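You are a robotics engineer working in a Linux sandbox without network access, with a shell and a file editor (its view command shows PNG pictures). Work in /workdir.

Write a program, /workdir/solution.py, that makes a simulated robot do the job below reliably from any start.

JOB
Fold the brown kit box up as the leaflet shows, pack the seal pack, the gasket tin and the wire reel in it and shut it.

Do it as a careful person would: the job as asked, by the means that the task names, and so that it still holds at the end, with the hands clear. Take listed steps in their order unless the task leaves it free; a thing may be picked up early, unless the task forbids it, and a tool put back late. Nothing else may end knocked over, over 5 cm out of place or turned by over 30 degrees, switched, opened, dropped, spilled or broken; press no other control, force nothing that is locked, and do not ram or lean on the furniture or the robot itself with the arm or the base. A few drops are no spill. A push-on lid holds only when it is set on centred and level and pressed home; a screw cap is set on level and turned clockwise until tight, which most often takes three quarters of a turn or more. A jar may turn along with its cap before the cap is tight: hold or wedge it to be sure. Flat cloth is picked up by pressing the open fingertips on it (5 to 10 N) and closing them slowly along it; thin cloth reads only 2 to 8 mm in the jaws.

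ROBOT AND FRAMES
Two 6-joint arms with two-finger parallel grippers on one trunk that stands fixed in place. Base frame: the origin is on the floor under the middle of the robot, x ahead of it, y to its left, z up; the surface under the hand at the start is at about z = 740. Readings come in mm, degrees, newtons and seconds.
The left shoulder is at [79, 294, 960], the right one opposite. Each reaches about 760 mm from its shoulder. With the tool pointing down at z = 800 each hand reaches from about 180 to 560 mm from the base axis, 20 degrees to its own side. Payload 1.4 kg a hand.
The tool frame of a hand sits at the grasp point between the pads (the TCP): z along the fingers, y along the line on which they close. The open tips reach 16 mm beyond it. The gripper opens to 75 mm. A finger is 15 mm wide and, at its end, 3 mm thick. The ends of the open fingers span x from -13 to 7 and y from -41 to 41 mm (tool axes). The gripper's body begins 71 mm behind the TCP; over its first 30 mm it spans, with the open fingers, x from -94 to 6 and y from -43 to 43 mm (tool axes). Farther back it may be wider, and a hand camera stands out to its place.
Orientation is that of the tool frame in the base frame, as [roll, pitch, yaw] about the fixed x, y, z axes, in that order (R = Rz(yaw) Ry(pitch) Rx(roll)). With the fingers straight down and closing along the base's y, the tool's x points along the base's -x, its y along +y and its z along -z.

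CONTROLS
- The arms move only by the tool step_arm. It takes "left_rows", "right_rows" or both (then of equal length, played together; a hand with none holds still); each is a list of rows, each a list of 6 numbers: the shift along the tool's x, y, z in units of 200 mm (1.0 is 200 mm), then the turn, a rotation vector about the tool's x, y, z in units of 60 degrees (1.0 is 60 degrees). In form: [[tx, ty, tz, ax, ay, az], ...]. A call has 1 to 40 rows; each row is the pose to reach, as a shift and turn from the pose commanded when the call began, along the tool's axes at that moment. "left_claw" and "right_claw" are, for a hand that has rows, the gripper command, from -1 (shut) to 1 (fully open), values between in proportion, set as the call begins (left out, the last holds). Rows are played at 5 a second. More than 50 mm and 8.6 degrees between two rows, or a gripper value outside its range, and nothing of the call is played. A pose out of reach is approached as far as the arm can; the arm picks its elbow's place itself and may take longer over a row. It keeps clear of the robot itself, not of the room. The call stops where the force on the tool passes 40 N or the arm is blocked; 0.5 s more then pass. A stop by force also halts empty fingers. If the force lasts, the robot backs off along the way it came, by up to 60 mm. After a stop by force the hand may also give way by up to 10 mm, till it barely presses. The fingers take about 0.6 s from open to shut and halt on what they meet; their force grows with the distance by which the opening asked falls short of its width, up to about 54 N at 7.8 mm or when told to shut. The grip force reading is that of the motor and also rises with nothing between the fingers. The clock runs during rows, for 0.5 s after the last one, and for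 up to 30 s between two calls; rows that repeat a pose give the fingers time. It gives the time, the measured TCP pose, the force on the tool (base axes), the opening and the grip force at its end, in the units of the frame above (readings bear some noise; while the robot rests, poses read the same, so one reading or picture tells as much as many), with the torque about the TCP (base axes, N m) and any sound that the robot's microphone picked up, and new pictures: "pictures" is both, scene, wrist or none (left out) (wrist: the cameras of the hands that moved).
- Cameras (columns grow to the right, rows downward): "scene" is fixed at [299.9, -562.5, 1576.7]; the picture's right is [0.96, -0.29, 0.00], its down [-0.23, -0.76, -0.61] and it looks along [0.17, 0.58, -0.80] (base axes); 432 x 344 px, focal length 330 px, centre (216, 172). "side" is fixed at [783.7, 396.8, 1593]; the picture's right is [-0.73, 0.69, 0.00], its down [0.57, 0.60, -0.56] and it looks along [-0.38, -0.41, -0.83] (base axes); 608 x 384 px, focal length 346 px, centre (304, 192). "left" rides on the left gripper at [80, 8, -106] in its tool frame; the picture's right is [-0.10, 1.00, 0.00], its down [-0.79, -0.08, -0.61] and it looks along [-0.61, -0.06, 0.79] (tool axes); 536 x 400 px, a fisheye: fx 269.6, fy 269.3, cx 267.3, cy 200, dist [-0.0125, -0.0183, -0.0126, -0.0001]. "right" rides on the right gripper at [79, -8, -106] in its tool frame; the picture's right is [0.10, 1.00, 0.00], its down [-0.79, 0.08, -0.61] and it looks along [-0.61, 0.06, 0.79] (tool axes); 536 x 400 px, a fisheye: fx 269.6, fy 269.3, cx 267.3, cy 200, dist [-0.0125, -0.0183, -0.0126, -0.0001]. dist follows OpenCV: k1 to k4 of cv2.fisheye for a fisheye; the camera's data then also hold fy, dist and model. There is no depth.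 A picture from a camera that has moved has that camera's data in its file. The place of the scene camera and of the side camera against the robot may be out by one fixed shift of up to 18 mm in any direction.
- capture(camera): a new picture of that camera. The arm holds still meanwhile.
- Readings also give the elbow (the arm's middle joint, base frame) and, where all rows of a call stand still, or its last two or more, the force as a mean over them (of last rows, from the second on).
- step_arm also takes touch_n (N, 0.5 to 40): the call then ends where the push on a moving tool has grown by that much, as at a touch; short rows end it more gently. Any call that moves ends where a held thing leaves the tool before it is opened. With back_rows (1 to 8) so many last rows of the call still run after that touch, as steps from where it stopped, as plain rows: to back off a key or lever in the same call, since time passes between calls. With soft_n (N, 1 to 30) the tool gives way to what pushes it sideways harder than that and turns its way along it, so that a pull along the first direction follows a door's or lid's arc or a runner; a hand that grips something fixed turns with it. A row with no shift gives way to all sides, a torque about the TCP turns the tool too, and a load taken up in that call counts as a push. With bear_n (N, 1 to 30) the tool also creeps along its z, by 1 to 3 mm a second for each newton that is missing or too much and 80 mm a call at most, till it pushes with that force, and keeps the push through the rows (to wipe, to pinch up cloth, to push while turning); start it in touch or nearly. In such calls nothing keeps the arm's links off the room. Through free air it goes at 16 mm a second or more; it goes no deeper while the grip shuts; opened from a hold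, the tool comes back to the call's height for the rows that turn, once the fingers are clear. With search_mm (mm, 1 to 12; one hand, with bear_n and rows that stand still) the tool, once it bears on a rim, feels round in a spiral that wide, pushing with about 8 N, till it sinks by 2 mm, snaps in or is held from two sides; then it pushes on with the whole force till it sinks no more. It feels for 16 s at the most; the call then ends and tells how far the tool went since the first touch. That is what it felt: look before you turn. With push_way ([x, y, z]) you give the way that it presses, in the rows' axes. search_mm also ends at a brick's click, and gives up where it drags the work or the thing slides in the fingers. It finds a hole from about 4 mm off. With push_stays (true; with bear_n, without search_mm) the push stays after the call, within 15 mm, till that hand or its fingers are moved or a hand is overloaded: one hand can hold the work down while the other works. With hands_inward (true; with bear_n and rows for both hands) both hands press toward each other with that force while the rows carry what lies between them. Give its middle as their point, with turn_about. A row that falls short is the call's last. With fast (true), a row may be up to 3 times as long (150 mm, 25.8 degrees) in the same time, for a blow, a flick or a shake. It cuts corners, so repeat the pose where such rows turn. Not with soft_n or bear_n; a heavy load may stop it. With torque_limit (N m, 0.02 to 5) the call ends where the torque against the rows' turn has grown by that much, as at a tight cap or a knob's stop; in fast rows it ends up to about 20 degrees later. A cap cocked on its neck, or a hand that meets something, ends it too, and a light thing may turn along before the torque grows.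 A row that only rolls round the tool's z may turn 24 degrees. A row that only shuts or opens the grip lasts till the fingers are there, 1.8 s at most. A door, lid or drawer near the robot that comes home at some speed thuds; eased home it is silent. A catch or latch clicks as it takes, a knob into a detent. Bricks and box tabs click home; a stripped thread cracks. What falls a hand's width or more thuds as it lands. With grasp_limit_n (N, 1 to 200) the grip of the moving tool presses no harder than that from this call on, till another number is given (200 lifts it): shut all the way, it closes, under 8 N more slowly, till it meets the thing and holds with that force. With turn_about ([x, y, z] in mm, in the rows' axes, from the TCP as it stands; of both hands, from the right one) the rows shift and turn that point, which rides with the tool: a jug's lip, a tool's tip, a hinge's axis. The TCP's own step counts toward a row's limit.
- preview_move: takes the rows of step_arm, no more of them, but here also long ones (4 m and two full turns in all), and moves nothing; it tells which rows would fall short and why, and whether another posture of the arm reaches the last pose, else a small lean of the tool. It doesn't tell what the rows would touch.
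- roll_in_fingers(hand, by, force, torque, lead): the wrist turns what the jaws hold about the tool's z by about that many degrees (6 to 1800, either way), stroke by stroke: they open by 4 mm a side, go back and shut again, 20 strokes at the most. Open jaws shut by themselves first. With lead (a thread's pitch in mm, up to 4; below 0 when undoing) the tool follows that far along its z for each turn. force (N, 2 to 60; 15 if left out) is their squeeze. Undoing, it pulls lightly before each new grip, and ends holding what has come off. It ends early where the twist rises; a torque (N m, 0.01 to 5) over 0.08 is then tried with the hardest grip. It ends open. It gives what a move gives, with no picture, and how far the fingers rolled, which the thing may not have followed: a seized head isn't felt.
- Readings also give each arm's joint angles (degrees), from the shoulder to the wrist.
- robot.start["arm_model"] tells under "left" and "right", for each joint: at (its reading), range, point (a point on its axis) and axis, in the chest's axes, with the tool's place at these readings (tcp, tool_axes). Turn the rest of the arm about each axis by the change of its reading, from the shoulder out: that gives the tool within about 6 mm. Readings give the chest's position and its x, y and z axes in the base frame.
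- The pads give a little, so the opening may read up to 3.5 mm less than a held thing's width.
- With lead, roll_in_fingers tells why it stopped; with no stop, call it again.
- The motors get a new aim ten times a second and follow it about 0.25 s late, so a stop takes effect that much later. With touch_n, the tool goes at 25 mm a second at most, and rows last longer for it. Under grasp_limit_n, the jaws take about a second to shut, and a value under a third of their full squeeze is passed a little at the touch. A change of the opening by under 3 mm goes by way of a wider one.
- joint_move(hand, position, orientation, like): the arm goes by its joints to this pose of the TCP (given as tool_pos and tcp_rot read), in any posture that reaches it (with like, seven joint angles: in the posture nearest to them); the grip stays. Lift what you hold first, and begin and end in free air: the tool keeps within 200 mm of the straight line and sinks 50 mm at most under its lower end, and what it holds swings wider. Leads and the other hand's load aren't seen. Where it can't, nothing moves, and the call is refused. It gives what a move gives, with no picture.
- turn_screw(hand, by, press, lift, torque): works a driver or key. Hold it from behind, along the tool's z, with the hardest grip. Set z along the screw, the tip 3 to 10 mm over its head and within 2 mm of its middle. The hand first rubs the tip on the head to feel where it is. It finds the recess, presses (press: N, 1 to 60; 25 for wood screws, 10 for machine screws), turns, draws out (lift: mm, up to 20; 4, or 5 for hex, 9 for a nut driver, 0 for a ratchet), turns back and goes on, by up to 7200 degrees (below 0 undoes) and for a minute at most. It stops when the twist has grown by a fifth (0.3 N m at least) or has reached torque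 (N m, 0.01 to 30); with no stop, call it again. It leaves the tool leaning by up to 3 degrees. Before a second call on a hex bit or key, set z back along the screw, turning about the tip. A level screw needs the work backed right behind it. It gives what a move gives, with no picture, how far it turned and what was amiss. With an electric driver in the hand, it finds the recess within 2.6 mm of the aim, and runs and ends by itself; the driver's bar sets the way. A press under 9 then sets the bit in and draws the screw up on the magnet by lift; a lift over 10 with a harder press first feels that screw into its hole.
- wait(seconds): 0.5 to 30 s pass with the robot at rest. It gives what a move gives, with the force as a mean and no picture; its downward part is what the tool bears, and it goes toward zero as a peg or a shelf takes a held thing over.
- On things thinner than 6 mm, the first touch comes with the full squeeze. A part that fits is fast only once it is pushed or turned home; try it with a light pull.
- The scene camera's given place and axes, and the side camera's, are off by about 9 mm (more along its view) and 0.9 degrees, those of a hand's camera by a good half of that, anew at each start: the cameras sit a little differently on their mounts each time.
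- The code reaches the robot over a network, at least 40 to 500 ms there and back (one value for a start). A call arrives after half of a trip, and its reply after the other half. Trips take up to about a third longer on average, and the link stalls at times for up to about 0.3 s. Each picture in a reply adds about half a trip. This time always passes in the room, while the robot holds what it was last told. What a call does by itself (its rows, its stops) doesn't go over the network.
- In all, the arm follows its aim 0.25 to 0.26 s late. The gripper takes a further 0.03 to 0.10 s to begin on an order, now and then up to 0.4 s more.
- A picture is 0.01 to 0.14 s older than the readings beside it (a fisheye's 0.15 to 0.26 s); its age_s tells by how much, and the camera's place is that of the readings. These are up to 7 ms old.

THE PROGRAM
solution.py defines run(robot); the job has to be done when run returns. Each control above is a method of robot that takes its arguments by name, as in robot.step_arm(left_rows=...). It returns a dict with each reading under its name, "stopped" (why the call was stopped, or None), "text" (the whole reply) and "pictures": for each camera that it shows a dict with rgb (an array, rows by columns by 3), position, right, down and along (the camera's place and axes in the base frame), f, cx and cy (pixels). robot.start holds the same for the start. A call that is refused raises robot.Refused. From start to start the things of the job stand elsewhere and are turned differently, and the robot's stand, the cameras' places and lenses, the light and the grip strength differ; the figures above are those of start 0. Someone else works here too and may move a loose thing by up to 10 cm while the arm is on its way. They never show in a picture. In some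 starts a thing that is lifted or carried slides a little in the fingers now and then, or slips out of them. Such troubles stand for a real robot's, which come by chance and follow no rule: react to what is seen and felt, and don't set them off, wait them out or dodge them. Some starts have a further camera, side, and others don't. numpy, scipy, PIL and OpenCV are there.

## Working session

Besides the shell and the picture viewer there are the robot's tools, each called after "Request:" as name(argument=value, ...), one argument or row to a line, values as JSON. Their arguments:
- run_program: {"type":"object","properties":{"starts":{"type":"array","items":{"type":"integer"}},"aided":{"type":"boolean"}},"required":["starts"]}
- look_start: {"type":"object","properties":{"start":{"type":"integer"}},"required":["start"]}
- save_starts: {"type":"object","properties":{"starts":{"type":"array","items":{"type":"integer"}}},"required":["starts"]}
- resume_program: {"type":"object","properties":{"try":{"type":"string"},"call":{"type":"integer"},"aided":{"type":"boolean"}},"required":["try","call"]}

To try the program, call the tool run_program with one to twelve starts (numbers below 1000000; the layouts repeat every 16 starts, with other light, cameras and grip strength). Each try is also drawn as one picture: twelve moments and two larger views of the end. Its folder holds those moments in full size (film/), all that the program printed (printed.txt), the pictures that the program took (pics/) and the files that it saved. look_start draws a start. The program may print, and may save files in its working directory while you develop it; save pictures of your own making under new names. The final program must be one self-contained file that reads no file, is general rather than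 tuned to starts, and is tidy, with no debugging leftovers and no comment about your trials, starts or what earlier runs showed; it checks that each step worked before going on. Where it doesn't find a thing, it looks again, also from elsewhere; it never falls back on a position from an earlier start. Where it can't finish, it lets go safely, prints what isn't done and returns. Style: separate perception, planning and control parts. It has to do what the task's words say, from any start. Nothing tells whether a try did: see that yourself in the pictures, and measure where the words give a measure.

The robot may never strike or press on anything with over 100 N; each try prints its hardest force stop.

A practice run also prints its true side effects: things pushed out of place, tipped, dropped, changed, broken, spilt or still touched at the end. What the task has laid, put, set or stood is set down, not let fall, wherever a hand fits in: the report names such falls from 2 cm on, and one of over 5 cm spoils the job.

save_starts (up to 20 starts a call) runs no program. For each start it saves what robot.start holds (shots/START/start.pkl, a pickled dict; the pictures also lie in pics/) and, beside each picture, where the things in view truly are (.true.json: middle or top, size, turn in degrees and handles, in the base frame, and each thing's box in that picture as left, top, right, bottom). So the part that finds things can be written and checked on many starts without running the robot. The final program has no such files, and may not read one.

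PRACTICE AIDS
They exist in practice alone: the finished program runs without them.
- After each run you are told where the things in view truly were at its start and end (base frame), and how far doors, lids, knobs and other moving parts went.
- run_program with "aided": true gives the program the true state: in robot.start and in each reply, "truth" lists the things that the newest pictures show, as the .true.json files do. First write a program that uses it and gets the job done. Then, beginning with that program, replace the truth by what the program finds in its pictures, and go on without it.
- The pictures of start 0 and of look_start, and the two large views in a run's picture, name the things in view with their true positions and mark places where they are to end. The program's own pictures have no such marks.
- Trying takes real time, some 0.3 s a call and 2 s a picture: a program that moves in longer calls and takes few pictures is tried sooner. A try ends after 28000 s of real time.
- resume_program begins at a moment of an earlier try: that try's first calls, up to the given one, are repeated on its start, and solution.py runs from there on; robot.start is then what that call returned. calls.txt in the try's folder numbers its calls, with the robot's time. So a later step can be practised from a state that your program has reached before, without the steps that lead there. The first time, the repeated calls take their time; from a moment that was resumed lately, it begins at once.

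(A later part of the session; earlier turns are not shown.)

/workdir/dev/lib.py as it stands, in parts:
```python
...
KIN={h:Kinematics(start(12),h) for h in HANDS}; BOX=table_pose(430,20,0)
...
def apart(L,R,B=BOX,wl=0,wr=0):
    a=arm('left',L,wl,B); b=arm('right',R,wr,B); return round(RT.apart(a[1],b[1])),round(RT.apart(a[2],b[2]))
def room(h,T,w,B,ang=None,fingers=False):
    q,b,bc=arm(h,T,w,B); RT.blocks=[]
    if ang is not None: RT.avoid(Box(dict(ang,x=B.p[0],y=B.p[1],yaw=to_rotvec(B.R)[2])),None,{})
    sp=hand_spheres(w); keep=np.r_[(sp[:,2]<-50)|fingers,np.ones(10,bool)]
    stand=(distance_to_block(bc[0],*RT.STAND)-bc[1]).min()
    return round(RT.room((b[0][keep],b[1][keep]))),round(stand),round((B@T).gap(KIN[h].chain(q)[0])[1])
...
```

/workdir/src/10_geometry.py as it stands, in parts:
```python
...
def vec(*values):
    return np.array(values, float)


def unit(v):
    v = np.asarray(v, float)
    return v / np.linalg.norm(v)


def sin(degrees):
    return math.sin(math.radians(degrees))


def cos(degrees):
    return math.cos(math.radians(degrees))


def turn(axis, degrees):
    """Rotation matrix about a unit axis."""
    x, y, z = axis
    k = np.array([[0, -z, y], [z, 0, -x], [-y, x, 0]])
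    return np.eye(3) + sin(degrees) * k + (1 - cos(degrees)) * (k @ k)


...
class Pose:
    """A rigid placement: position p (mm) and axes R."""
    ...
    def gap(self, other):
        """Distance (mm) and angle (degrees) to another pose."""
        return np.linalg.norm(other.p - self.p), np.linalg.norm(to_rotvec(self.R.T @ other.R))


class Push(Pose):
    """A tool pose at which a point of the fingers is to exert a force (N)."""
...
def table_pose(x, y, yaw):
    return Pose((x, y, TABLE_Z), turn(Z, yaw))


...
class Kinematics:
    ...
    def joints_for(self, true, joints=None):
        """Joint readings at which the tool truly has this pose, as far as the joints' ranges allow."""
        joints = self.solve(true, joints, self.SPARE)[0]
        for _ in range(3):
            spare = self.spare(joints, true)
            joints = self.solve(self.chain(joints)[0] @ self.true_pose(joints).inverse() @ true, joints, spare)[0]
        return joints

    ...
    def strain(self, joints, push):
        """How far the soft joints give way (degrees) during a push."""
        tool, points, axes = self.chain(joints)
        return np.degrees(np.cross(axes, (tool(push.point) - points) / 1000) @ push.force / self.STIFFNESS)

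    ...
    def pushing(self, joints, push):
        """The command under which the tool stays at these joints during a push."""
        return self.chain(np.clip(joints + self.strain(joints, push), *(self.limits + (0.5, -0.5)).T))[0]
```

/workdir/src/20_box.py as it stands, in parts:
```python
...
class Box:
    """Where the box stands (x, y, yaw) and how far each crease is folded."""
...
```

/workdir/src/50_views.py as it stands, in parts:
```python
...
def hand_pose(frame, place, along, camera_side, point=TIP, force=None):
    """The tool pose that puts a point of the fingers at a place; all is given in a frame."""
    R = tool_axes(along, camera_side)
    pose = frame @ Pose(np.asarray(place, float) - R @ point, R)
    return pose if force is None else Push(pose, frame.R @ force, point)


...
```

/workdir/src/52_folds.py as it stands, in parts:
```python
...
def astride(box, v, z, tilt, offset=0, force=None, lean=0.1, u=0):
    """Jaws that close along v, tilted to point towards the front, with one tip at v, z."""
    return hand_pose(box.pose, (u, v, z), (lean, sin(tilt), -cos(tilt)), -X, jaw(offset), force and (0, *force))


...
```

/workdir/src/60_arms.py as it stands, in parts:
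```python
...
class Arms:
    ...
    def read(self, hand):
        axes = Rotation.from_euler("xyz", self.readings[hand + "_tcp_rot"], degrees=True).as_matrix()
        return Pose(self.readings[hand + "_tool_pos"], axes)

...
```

```bash
cd /workdir; sed -n '/^def traced/,$p' runs/070_start32/solution.py
```

```text
def traced(method,names,cam='scene',split=False,times=1):
    f=getattr(Folder,method); n=[0]
    def g(s,*a):
        n[0]+=1
        if n[0]<=times: trace(JOB[0],names,cam,split)
        try: return f(s,*a)
        finally: vars(s.arms).pop('follow',None)
    setattr(Folder,method,g)
LAYOUTS={0: [341.3, 200.3, 950.7, 322.7, -86.0, 950.4], 1: [277.3, 444.3, 976.1, 303.8, -137.9, 1016.4], 2: [302.5, 249.8, 998.7, 264.6, -59.8, 983.5], 3: [272.7, 20.7, 953.1, 311.6, -335.8, 1017.9], 4: [337.8, 245.1, 984.1, 273.6, -3.9, 951.8], 5: [336.3, 513.6, 951.4, 312.9, -118.4, 950.7], 6: [360.0, 168.0, 950.1, 349.8, -183.1, 950.3], 7: [315.9, 236.9, 977.6, 267.7, -55.8, 996.2], 8: [316.3, 105.8, 951.1, 326.3, -223.4, 1007.4], 9: [294.3, 158.9, 996.8, 260.3, -84.5, 1016.0], 10: [340.9, 197.6, 951.0, 260.8, -77.2, 983.1], 11: [319.4, 92.8, 950.6, 287.6, -167.9, 1013.0], 12: [241.1, 486.5, 985.0, 264.5, -65.8, 1002.7], 13: [243.1, 484.9, 1020.5, 325.4, -79.4, 950.5], 14: [261.5, 76.6, 979.5, 285.1, -170.9, 1010.6], 15: [313.9, 238.6, 950.7, 271.5, -18.5, 950.8]}
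def layout_of(robot): return min(LAYOUTS,key=lambda i:np.linalg.norm(np.r_[robot.start["left_tool_pos"],robot.start["right_tool_pos"]]-LAYOUTS[i]))
_pinch=Folder.pinch
def pinch(s,hand,pose,opening=0):
    try: _pinch(s,hand,pose,opening)
    finally: say('  pinch',hand,'w%.1f F%.0f'%(s.arms.opening(hand),s.arms.readings[hand+'_gripper_force']))
Folder.pinch=pinch
def weak_side(self, s, attempt):
    box, arms, sweep = self.box, self.arms, SideSweep(self.box, s)
    pin = Pin("right", -55 if s == FAR else 20, -22, (0.1, 0.72, -1), force=20)
    with self.pinned(pin, sweep.outside(142, 27, 45), sweep.OPENING) as hand:
        arms.follow({hand: [sweep.outside(142, 27, 5)]}, step=10, hold=1)
        arms.follow({hand: [sweep.lifting(22)], pin.hand: [pin.pressing(box.pose, 2 * s)]}, step=8)
        arms.follow({hand: [sweep.lifting(angle) for angle in (30, 40, 52, 65, 78, 90)]}, step=8)
        arms.steer(hand, [sweep.folding(angle) for angle in (95, 105, 115, 125, 135,139)], vec(4, 0, 0), 7)
        arms.wait(3)
        arms.follow({hand: [sweep.folding(angle, 4)[0] for angle in (130, 110)] +
                           [sweep.outside(100, 35, 45), sweep.outside(100, 55, 80)]}, step=20)
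def weak_sides(self):
    for s in (FAR, NEAR):
        self.achieve(lambda box: box[side(s)] > 73, partial(self.folder.raise_side, s), {side(s): 78})
    self.recentre()
def run(robot):
    global SIDE_WAIT,EAR_TOP
    n=layout_of(robot); V=0 if n in (0,3,5,10) else 1 if n in (12,2,8,6) else 2
    DEV[0]=True; say('layout',n,'variant',V)
    if V==0: SIDE_WAIT=20
    else: Folder.raise_side=weak_side; Job.raise_sides=weak_sides
    if V==2: EAR_TOP=138
    traced('lock_front',['front wall','wall top','inner wall','near front ear','far front ear','near side','far side'],times=3)
    traced('fold_wing',['back wall','lid','near wing','far wing'],times=1)
    dev_run(robot,last=99 if V==0 else 7)
```

```bash
cd /workdir; cat > /tmp/a1.py <<'E'
exec(open('/workdir/dev/lib.py').read())
I=Box({}); I.pose=Pose()
def over(v,z,press,tilt,u,roll,lean=0.15):
    along = vec(lean, sin(tilt), -cos(tilt))
    return hand_pose(Pose(), (u, v, z), along, turn(unit(along), roll) @ -X, force=-press * Z)
ang={'front wall':90,'wall top':65,'inner wall':115,'near side':89,'far side':89,'near back ear':90,'far back ear':90}
for x in (415,450,475):
  B=table_pose(x,20,0)
  for tilt,u,roll,press,lu in ((64,-48,30,15,32),(64,-48,30,24,32),(50,-48,30,24,32),(50,-55,45,24,40),(50,-55,60,24,40),(50,-55,90,24,40),(40,-55,60,24,40),(40,-55,90,24,40),(45,-55,75,24,45),(50,-55,-30,24,40),(50,-55,-90,24,40)):
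    L=astride(I,78,16,0,0,(0,-15),u=lu); R=over(88,57,press,tilt,u,roll)
    k=KIN['right']; P=Push(B@R,R.force); q=k.joints_for(P); st=k.strain(q,P); c=k.pushing(q,P)
    print(x,tilt,u,roll,press,lu,'apart',apart(L,R,B,9,0),'room',room('right',R,0,B,ang),'q',q.round(),'strain',st.round(),'lag',vec(*c.gap(P)).round())
E
python3 /tmp/a1.py; cat runs/071_start12/dev.txt | head -60 | cut -c1-200
```

```text
415 64 -48 30 15 32 apart (37, 86) room (11, 37, 0) q [ 36.  51. 117. -44.  51.  93.] strain [ 0.  5.  3. 13.  7. -3.] lag [109.  21.]
415 64 -48 30 24 32 apart (37, 105) room (11, 32, 0) q [ 36.  51. 117. -44.  51.  93.] strain [ 0.  8.  5. 21. 12. -5.] lag [174.  33.]
415 50 -48 30 24 32 apart (23, 81) room (32, 19, 0) q [ 38.  43. 112. -18.  60.  84.] strain [ 0.  8.  5. 19. 13. -5.] lag [179.  33.]
415 50 -55 45 24 40 apart (24, 97) room (18, 26, 0) q [ 39.  43. 117. -22.  60. 100.] strain [ 0.  8.  5. 20. 13. -4.] lag [183.  35.]
415 50 -55 60 24 40 apart (28, 83) room (13, 44, 0) q [ 39.  43. 119. -25.  60. 115.] strain [ 0.  8.  5. 22. 13. -3.] lag [189.  36.]
415 50 -55 90 24 40 apart (27, 31) room (16, 97, 23) q [ 37.  47. 104.   3.  50. 116.] strain [ 0.  8.  5. 14. 18. -1.] lag [162.  40.]
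415 40 -55 60 24 40 apart (14, 77) room (26, 38, 0) q [ 41.  39. 114.  -8.  68. 111.] strain [ 0.  8.  5. 20. 12. -3.] lag [186.  35.]
415 40 -55 90 24 40 apart (18, 27) room (28, 89, 22) q [ 39.  44. 102.  10.  58. 116.] strain [ 0.  8.  5. 14. 17. -1.] lag [163.  38.]
415 45 -55 75 24 45 apart (20, 60) room (20, 63, 10) q [ 39.  42. 112.  -7.  60. 116.] strain [ 0.  8.  5. 18. 15. -2.] lag [178.  36.]
415 50 -55 -30 24 40 apart (3, 66) room (49, 17, 0) q [ 42.  40. 108. -12.  62.  27.] strain [ 0.  8.  5. 17. 10. -4.] lag [172.  31.]
415 50 -55 -90 24 40 apart (-17, 48) room (12, 47, 0) q [ 48.  35. 113. -14.  66. -28.] strain [ 0.  8.  6. 21.  5.  1.] lag [190.  35.]
450 64 -48 30 15 32 apart (37, 84) room (11, 71, 0) q [ 33.  54. 109. -37.  48.  91.] strain [ 0.  5.  3. 13.  8. -3.] lag [111.  20.]
450 64 -48 30 24 32 apart (37, 105) room (11, 63, 0) q [ 33.  54. 109. -37.  48.  91.] strain [ 0.  8.  5. 20. 12. -5.] lag [178.  33.]
450 50 -48 30 24 32 apart (23, 80) room (32, 51, 0) q [ 35.  47. 104. -12.  58.  82.] strain [ 0.  9.  5. 18. 14. -5.] lag [182.  33.]
450 50 -55 45 24 40 apart (24, 97) room (18, 59, 0) q [ 36.  47. 108. -16.  58.  97.] strain [ 0.  8.  5. 19. 14. -4.] lag [186.  34.]
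450 50 -55 60 24 40 apart (28, 81) room (13, 78, 0) q [ 36.  46. 111. -19.  58. 112.] strain [ 0.  8.  5. 21. 14. -3.] lag [192.  36.]
450 50 -55 90 24 40 apart (29, 33) room (16, 114, 21) q [ 34.  50.  97.   7.  50. 116.] strain [ 0.  8.  5. 14. 19. -1.] lag [170.  39.]
450 40 -55 60 24 40 apart (14, 76) room (26, 71, 0) q [ 38.  43. 106.  -3.  66. 109.] strain [ 0.  9.  5. 19. 13. -3.] lag [189.  34.]
450 40 -55 90 24 40 apart (18, 28) room (26, 117, 19) q [ 36.  48.  95.  14.  58. 116.] strain [ 0.  8.  5. 14. 17. -1.] lag [170.  37.]
450 45 -55 75 24 45 apart (21, 60) room (15, 96, 8) q [ 36.  45. 105.  -4.  59. 116.] strain [ 0.  8.  5. 18. 15. -2.] lag [184.  36.]
450 50 -55 -30 24 40 apart (3, 64) room (49, 40, 0) q [ 39.  44. 100.  -6.  60.  25.] strain [ 0.  9.  5. 17. 11. -4.] lag [175.  31.]
450 50 -55 -90 24 40 apart (-17, 47) room (12, 75, 0) q [ 44.  39. 105.  -9.  64. -31.] strain [ 0.  9.  6. 20.  6.  1.] lag [193.  35.]
475 64 -48 30 15 32 apart (37, 83) room (11, 96, 0) q [ 31.  56. 102. -32.  47.  89.] strain [ 0.  5.  3. 12.  8. -3.] lag [113.  20.]
475 64 -48 30 24 32 apart (37, 105) room (11, 86, 0) q [ 31.  56. 102. -32.  47.  89.] strain [ 0.  9.  5. 19. 13. -5.] lag [182.  33.]
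475 50 -48 30 24 32 apart (23, 80) room (32, 75, 0) q [33. 50. 97. -7. 57. 80.] strain [ 0.  9.  5. 17. 15. -5.] lag [185.  33.]
475 50 -55 45 24 40 apart (24, 96) room (18, 83, 0) q [ 34.  49. 101. -12.  57.  95.] strain [ 0.  9.  5. 18. 15. -4.] lag [189.  34.]
475 50 -55 60 24 40 apart (28, 81) room (13, 95, 0) q [ 34.  49. 105. -14.  57. 111.] strain [ 0.  9.  5. 20. 14. -3.] lag [195.  36.]
475 50 -55 90 24 40 apart (29, 34) room (15, 123, 19) q [ 33.  53.  91.  10.  50. 116.] strain [ 0.  9.  5. 14. 19. -1.] lag [175.  39.]
475 40 -55 60 24 40 apart (14, 76) room (26, 96, 0) q [ 36.  47.  99.   1.  65. 107.] strain [ 0.  9.  5. 18. 14. -3.] lag [191.  34.]
475 40 -55 90 24 40 apart (18, 30) room (23, 127, 18) q [ 34.  51.  89.  17.  58. 116.] strain [ 0.  9.  5. 14. 17. -1.] lag [175.  37.]
475 45 -55 75 24 45 apart (22, 61) room (12, 108, 6) q [ 35.  48. 100.  -1.  59. 116.] strain [ 0.  9.  5. 18. 15. -2.] lag [190.  36.]
475 50 -55 -30 24 40 apart (3, 63) room (49, 62, 0) q [37. 47. 93. -2. 59. 23.] strain [ 0.  9.  5. 16. 11. -4.] lag [177.  31.]
475 50 -55 -90 24 40 apart (-17, 46) room (12, 97, 0) q [ 42.  42.  99.  -6.  62. -33.] strain [ 0.  9.  6. 20.  6.  1.] lag [196.  35.]
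  # 12 ['stopped in row 4 (right hand): the arm was blocked (hand on something outside); the commanded pose is now the ']
  MISHAP ('stopped in row 4 (right hand): the arm was blocked (hand on something outside); the commanded pose is now the measured one',) ['play:1523', 'follow:1451', 'run:2350', '<module>:74']
0.2 3 10 [(9, 9, [43, 6]), (12, 13, [57, 8]), (15, 15, [70, 10]), (18, 18, [83, 12]), (21, 20, [96, 14]), (24, 22, [107, 16]), (27, 26, [119, 17]), (30, 27, [128, 19]), (33, 'stopped in row 4 (right h
  anchor right [18.9  2.8] [4.1 0.6] False
  # 24 ['stopped in row 5 (right hand): the arm was blocked (hand on something outside); the commanded pose is now the ']
  MISHAP ('stopped in row 5 (right hand): the arm was blocked (hand on something outside); the commanded pose is now the measured one',) ['play:1523', 'follow:1451', 'run:2350', '<module>:74']
0.7 3 10 [(9, 10, [56, 9]), (12, 12, [73, 12]), (15, 15, [90, 15]), (18, 18, [106, 17]), (21, 21, [121, 20]), (24, 24, [137, 23]), (27, 26, [152, 26]), (30, 'stopped in row 5 (right hand): the arm was
  anchor right [19.9  4.1] [5.6 0.7] False
  # 35 ['stopped in row 5 (right hand): the arm was blocked; the commanded pose is now the measured one']
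  MISHAP ('stopped in row 5 (right hand): the arm was blocked; the commanded pose is now the measured one',) ['play:1523', 'follow:1451', 'run:2350', '<module>:74']
1.2 3 10 [(9, 10, [58, 10]), (12, 14, [76, 13]), (15, 16, [94, 16]), (18, 18, [112, 19]), (21, 20, [128, 22]), (24, 24, [144, 25]), (27, 'stopped in row 5 (right hand): the arm was blocked; the comm')
  anchor right [16.2  3.2] [4.  0.7] False
  # 45 ['stopped in row 2 (right hand): the arm was blocked; the commanded pose is now the measured one']
  MISHAP ('stopped in row 2 (right hand): the arm was blocked; the commanded pose is now the measured one',) ['play:1523', 'follow:1451', 'run:2350', '<module>:74']
1.2 0 10 [(9, 9, [59, 10]), (12, 13, [77, 13]), (15, 16, [95, 16]), (18, 20, [112, 19]), (21, 20, [128, 22]), (24, 'stopped in row 2 (right hand): the arm was blocked; the comm')]
  anchor right [16.3  3.4] [5.6 1. ] False
  # 56 ['stopped in row 8 (right hand): the arm was blocked; the commanded pose is now the measured one']
  MISHAP ('stopped in row 8 (right hand): the arm was blocked; the commanded pose is now the measured one',) ['play:1523', 'follow:1451', 'run:2350', '<module>:74']
1.2 3 4 [(9, 9, [59, 10]), (12, 14, [77, 13]), (15, 14, [94, 16]), (18, 17, [112, 19]), (21, 20, [128, 22]), (24, 22, [145, 25]), (27, 'stopped in row 8 (right hand): the arm was blocked; the comm')]
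  anchor right [13.9  2.8] [4.5 0.5] False
  # 64 ['stopped in row 5 (right hand): the arm was blocked; the commanded pose is now the measured one']
  MISHAP ('stopped in row 5 (right hand): the arm was blocked; the commanded pose is now the measured one',) ['play:1523', 'follow:1451', 'run:2350', '<module>:74']
1.2 3 25 [(9, 11, [58, 10]), (15, 17, [94, 16]), (21, 20, [129, 22]), (27, 'stopped in row 5 (right hand): the arm was blocked; the comm')]
  anchor right [19.5  3.6] [3.6 0.5] False
  # 72 ['stopped in row 7 (right hand): the arm was blocked (hand on something outside); the commanded pose is now the ']
  MISHAP ('stopped in row 7 (right hand): the arm was blocked (hand on something outside); the commanded pose is now the measured one',) ['play:1523', 'follow:1451', 'run:2350', '<module>:74']
0.7 3 10 [(9, 11, [56, 9]), (18, 18, [106, 17]), (27, 26, [152, 26]), (36, 'stopped in row 7 (right hand): the arm was blocked (hand on ')]
```

```bash
cd /workdir; for s in 32 28 18; do echo $s; grep -E "pinch (left|right) w|== " runs/070_start$s/dev.txt | cut -c1-40 | tr '\n' ';'; echo; done; sed -n '/== 3/,/== 4/p' runs/070_start25/dev.txt | cut -c1-260;  sed -n '/== 3/,/== 4/p' runs/068_start18/dev.txt | cut -c1-260; sed -n '/== 2/,$p' runs/070_start24/dev.txt | cut -c1-260 | head -30
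```

```text
32
== 0 find the blank and the items call 0;== 1 make room call 15 real 116;== 2 lay the blank ready call 28 real 15;== 3 crease the sides call 54 real 252;  pinch right w2.8 F8;== 4 raise the sides call 117 real 485;== 5 fold the ears in call 162 real 626;  pinch left w2.1 F54;  pinch left w2.1 F55;  pinch right w2.2 F54;  pinch right w2.0 F54;== 6 raise the front wall call 218 real ;  pinch right w2.9 F9;== 7 lock the inner wall call 251 real 9;== 8 raise the back wall call 278 real 1;  pinch right w2.8 F8;== 9 fold the wings call 292 real 1067;  pinch right w7.7 F6;  pinch right w2.9 F9;  pinch right w2.6 F28;  pinch right w2.5 F10;== 10 fold the flap call 359 real 1314;  pinch right w2.9 F8;== 11 pack the items call 371 real 1352;== 12 shut the lid call 417 real 1475;== end 13 call 444 clock 1112 real 1561;
28
== 0 find the blank and the items call 0;== 1 make room call 15 real 101;== 2 lay the blank ready call 15 real 10;== 3 crease the sides call 39 real 200;  pinch right w2.5 F12;== 4 raise the sides call 102 real 428;== 5 fold the ears in call 144 real 560;  pinch left w2.4 F60;  pinch left w2.1 F60;  pinch right w2.4 F60;  pinch right w2.1 F60;== 6 raise the front wall call 200 real ;  pinch right w2.6 F9;== 7 lock the inner wall call 234 real 8;== 8 raise the back wall call 275 real 9;  pinch right w2.8 F10;== 9 fold the wings call 289 real 1036;  pinch right w3.6 F17;  pinch right w2.9 F13;  pinch right w2.5 F15;== 10 fold the flap call 341 real 1240;  pinch right w2.7 F16;== 11 pack the items call 353 real 1280;== 12 shut the lid call 411 real 1435;== end 13 call 437 clock 1084 real 1517;
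18
== 0 find the blank and the items call 0;== 1 make room call 15 real 125;== 2 lay the blank ready call 15 real 12;== 3 crease the sides call 55 real 255;  pinch right w2.7 F11;== 4 raise the sides call 101 real 414;== 5 fold the ears in call 145 real 555;  pinch left w2.0 F50;  pinch left w2.2 F50;  pinch right w2.3 F50;  pinch right w2.0 F50;== 6 raise the front wall call 201 real ;  pinch right w2.7 F10;== 7 lock the inner wall call 234 real 8;== 8 raise the back wall call 263 real 9;  pinch right w2.8 F8;== 9 fold the wings call 277 real 1007;  pinch right w7.4 F6;  pinch right w2.4 F11;  pinch right w2.6 F21;  pinch right w2.9 F10;== 10 fold the flap call 344 real 1250;  pinch right w2.9 F10;== 11 pack the items call 356 real 1290;== 12 shut the lid call 398 real 1400;== end 13 call 424 clock 1047 real 1484;
== 3 crease the sides call 79 real 309
[93] t190 n2 q0.91 at 426,6,-3.2 err -6.7,-3.5,-1.2 BW=-0/-0 LID=13/13 FL=1/1
  # 96 ['stopped in row 5 (right hand): the force on the tool passed its limit at 40 N (the readings are from after the']
  MISHAP ('stopped in row 5 (right hand): the force on the tool passed its limit at 40 N (the readings are from after the stop); the commanded pose is now the measured one',) ['play:1523', 'follow:1451', 'crease_sides:1759', 'attempt:2071']
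  anchor left [2.8 1.8] [1.4 0.7] False
  anchor right [3.5 0.8] [2.5 0.6] False
[109] t227 n4 q0.91 at 417,5,-2.7 err -6.5,-3.8,-0.7 LID=14/14 FL=1/1 nS=1/0 fS=1/0
  pinch right w3.0 F10
[141] t318 n2 q0.89 at 417,21,-4.0 err -7.1,-3.3,-1.0 LID=11/11 FL=18/18 nS=24/23 fS=21/21
== 4 raise the sides call 141 real 526
== 3 crease the sides call 55 real 302
[69] t161 n2 q0.90 at 419,3,-3.2 err -1.4,-10.6,-2.2 BW=1/-0 LID=11/12 FL=1/1
  # 72 ['stopped in row 5 (right hand): the force on the tool passed its limit at 40 N (the readings are from after the']
  MISHAP ('stopped in row 5 (right hand): the force on the tool passed its limit at 40 N (the readings are from after the stop); the commanded pose is now the measured one',) ['play:1518', 'follow:1446', 'crease_sides:1751', 'attempt:2035']
  anchor left [1.  1.4] [1.4 0.5] False
  anchor right [3.7 0.3] [2.6 0.3] False
[85] t199 n4 q0.89 at 411,2,-2.9 err -0.6,-10.7,-1.9 LID=12/13 FL=1/1 nS=0/0 fS=0/0
[117] t293 n2 q0.90 at 414,16,-4.6 err -0.7,-10.2,-2.6 LID=10/12 FL=18/18 nS=22/23 fS=24/21
== 4 raise the sides call 117 real 592
== 2 lay the blank ready call 41 real 212
[53] t137 n4 q0.90 at 419,-12,2.1 err -8.6,-15.8,-1.9 
[62] t156 n2 q0.90 at 425,0,0.7 err -7.4,-15.7,-1.3 
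calib [6, 10] misfit 0.74
== 3 crease the sides call 77 real 330
[91] t217 n2 q0.90 at 422,1,0.7 err -9.7,-14.6,-1.3 BW=0/-0 LID=11/12 FL=1/1
  pinch right w2.8 F8
[126] t322 n4 q0.86 at 350,30,5.2 err -8.2,-12.7,-1.8 LID=7/7 FL=17/18 nS=17/16 fS=11/10
  pinch right w2.7 F10
  # 142 ["left hand out of reach, approached as far as the arm can: row 12 (row 12: the arm would meet the robot's body;"]
  MISHAP ('out of reach',) ['play:1523', 'follow:1451', 'pin:1679', 'crease_sides:1766']
  # 144 ['heard: thud']
  # 145 ["left hand out of reach, approached as far as the arm can: row 1 (row 1: the arm would meet the robot's body; s"]
  MISHAP ('out of reach',) ['play:1523', 'follow:1451', 'withdraw:1493', 'let_go:1498']
  anchor left [3.1 0.9] [2.4 0.6] False
[160] t440 n8 q-0.06 at 350,16,5.2 err 128.8,1.4,-151.8 LID=11/nan FL=17/nan nS=22/nan fS=22/nan
box in (guess, before)]
             ~~~^^^^^^^^^^^^^^^^^^^^^^^^^^^^^^^^^^^^^^^^^^^^^^^^
  File "solution.py", line 2255, in fit_init
    def fit_init(s,*a,**k): _fit(s,*a,**k); FITS.append(s)
                            ~~~~^^^^^^^^^^
  File "solution.py", line 671, in __init__
    slopes, offsets = self.measure(reach)
                      ~~~~~~~~~~~~^^^^^^^
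  File "solution.py", line 692, in measure
    offsets = contour.offsets(camera, reach)
  File "solution.py", line 604, in offsets
    left, right = sample(camera.card, pixels + aside), sample(camera.card, pixels - aside)
                  ~~~~~~^^^^^^^^^^^^^^^^^^^^^^^^^^^^^
  File "solution.py", line 482, in sample
```

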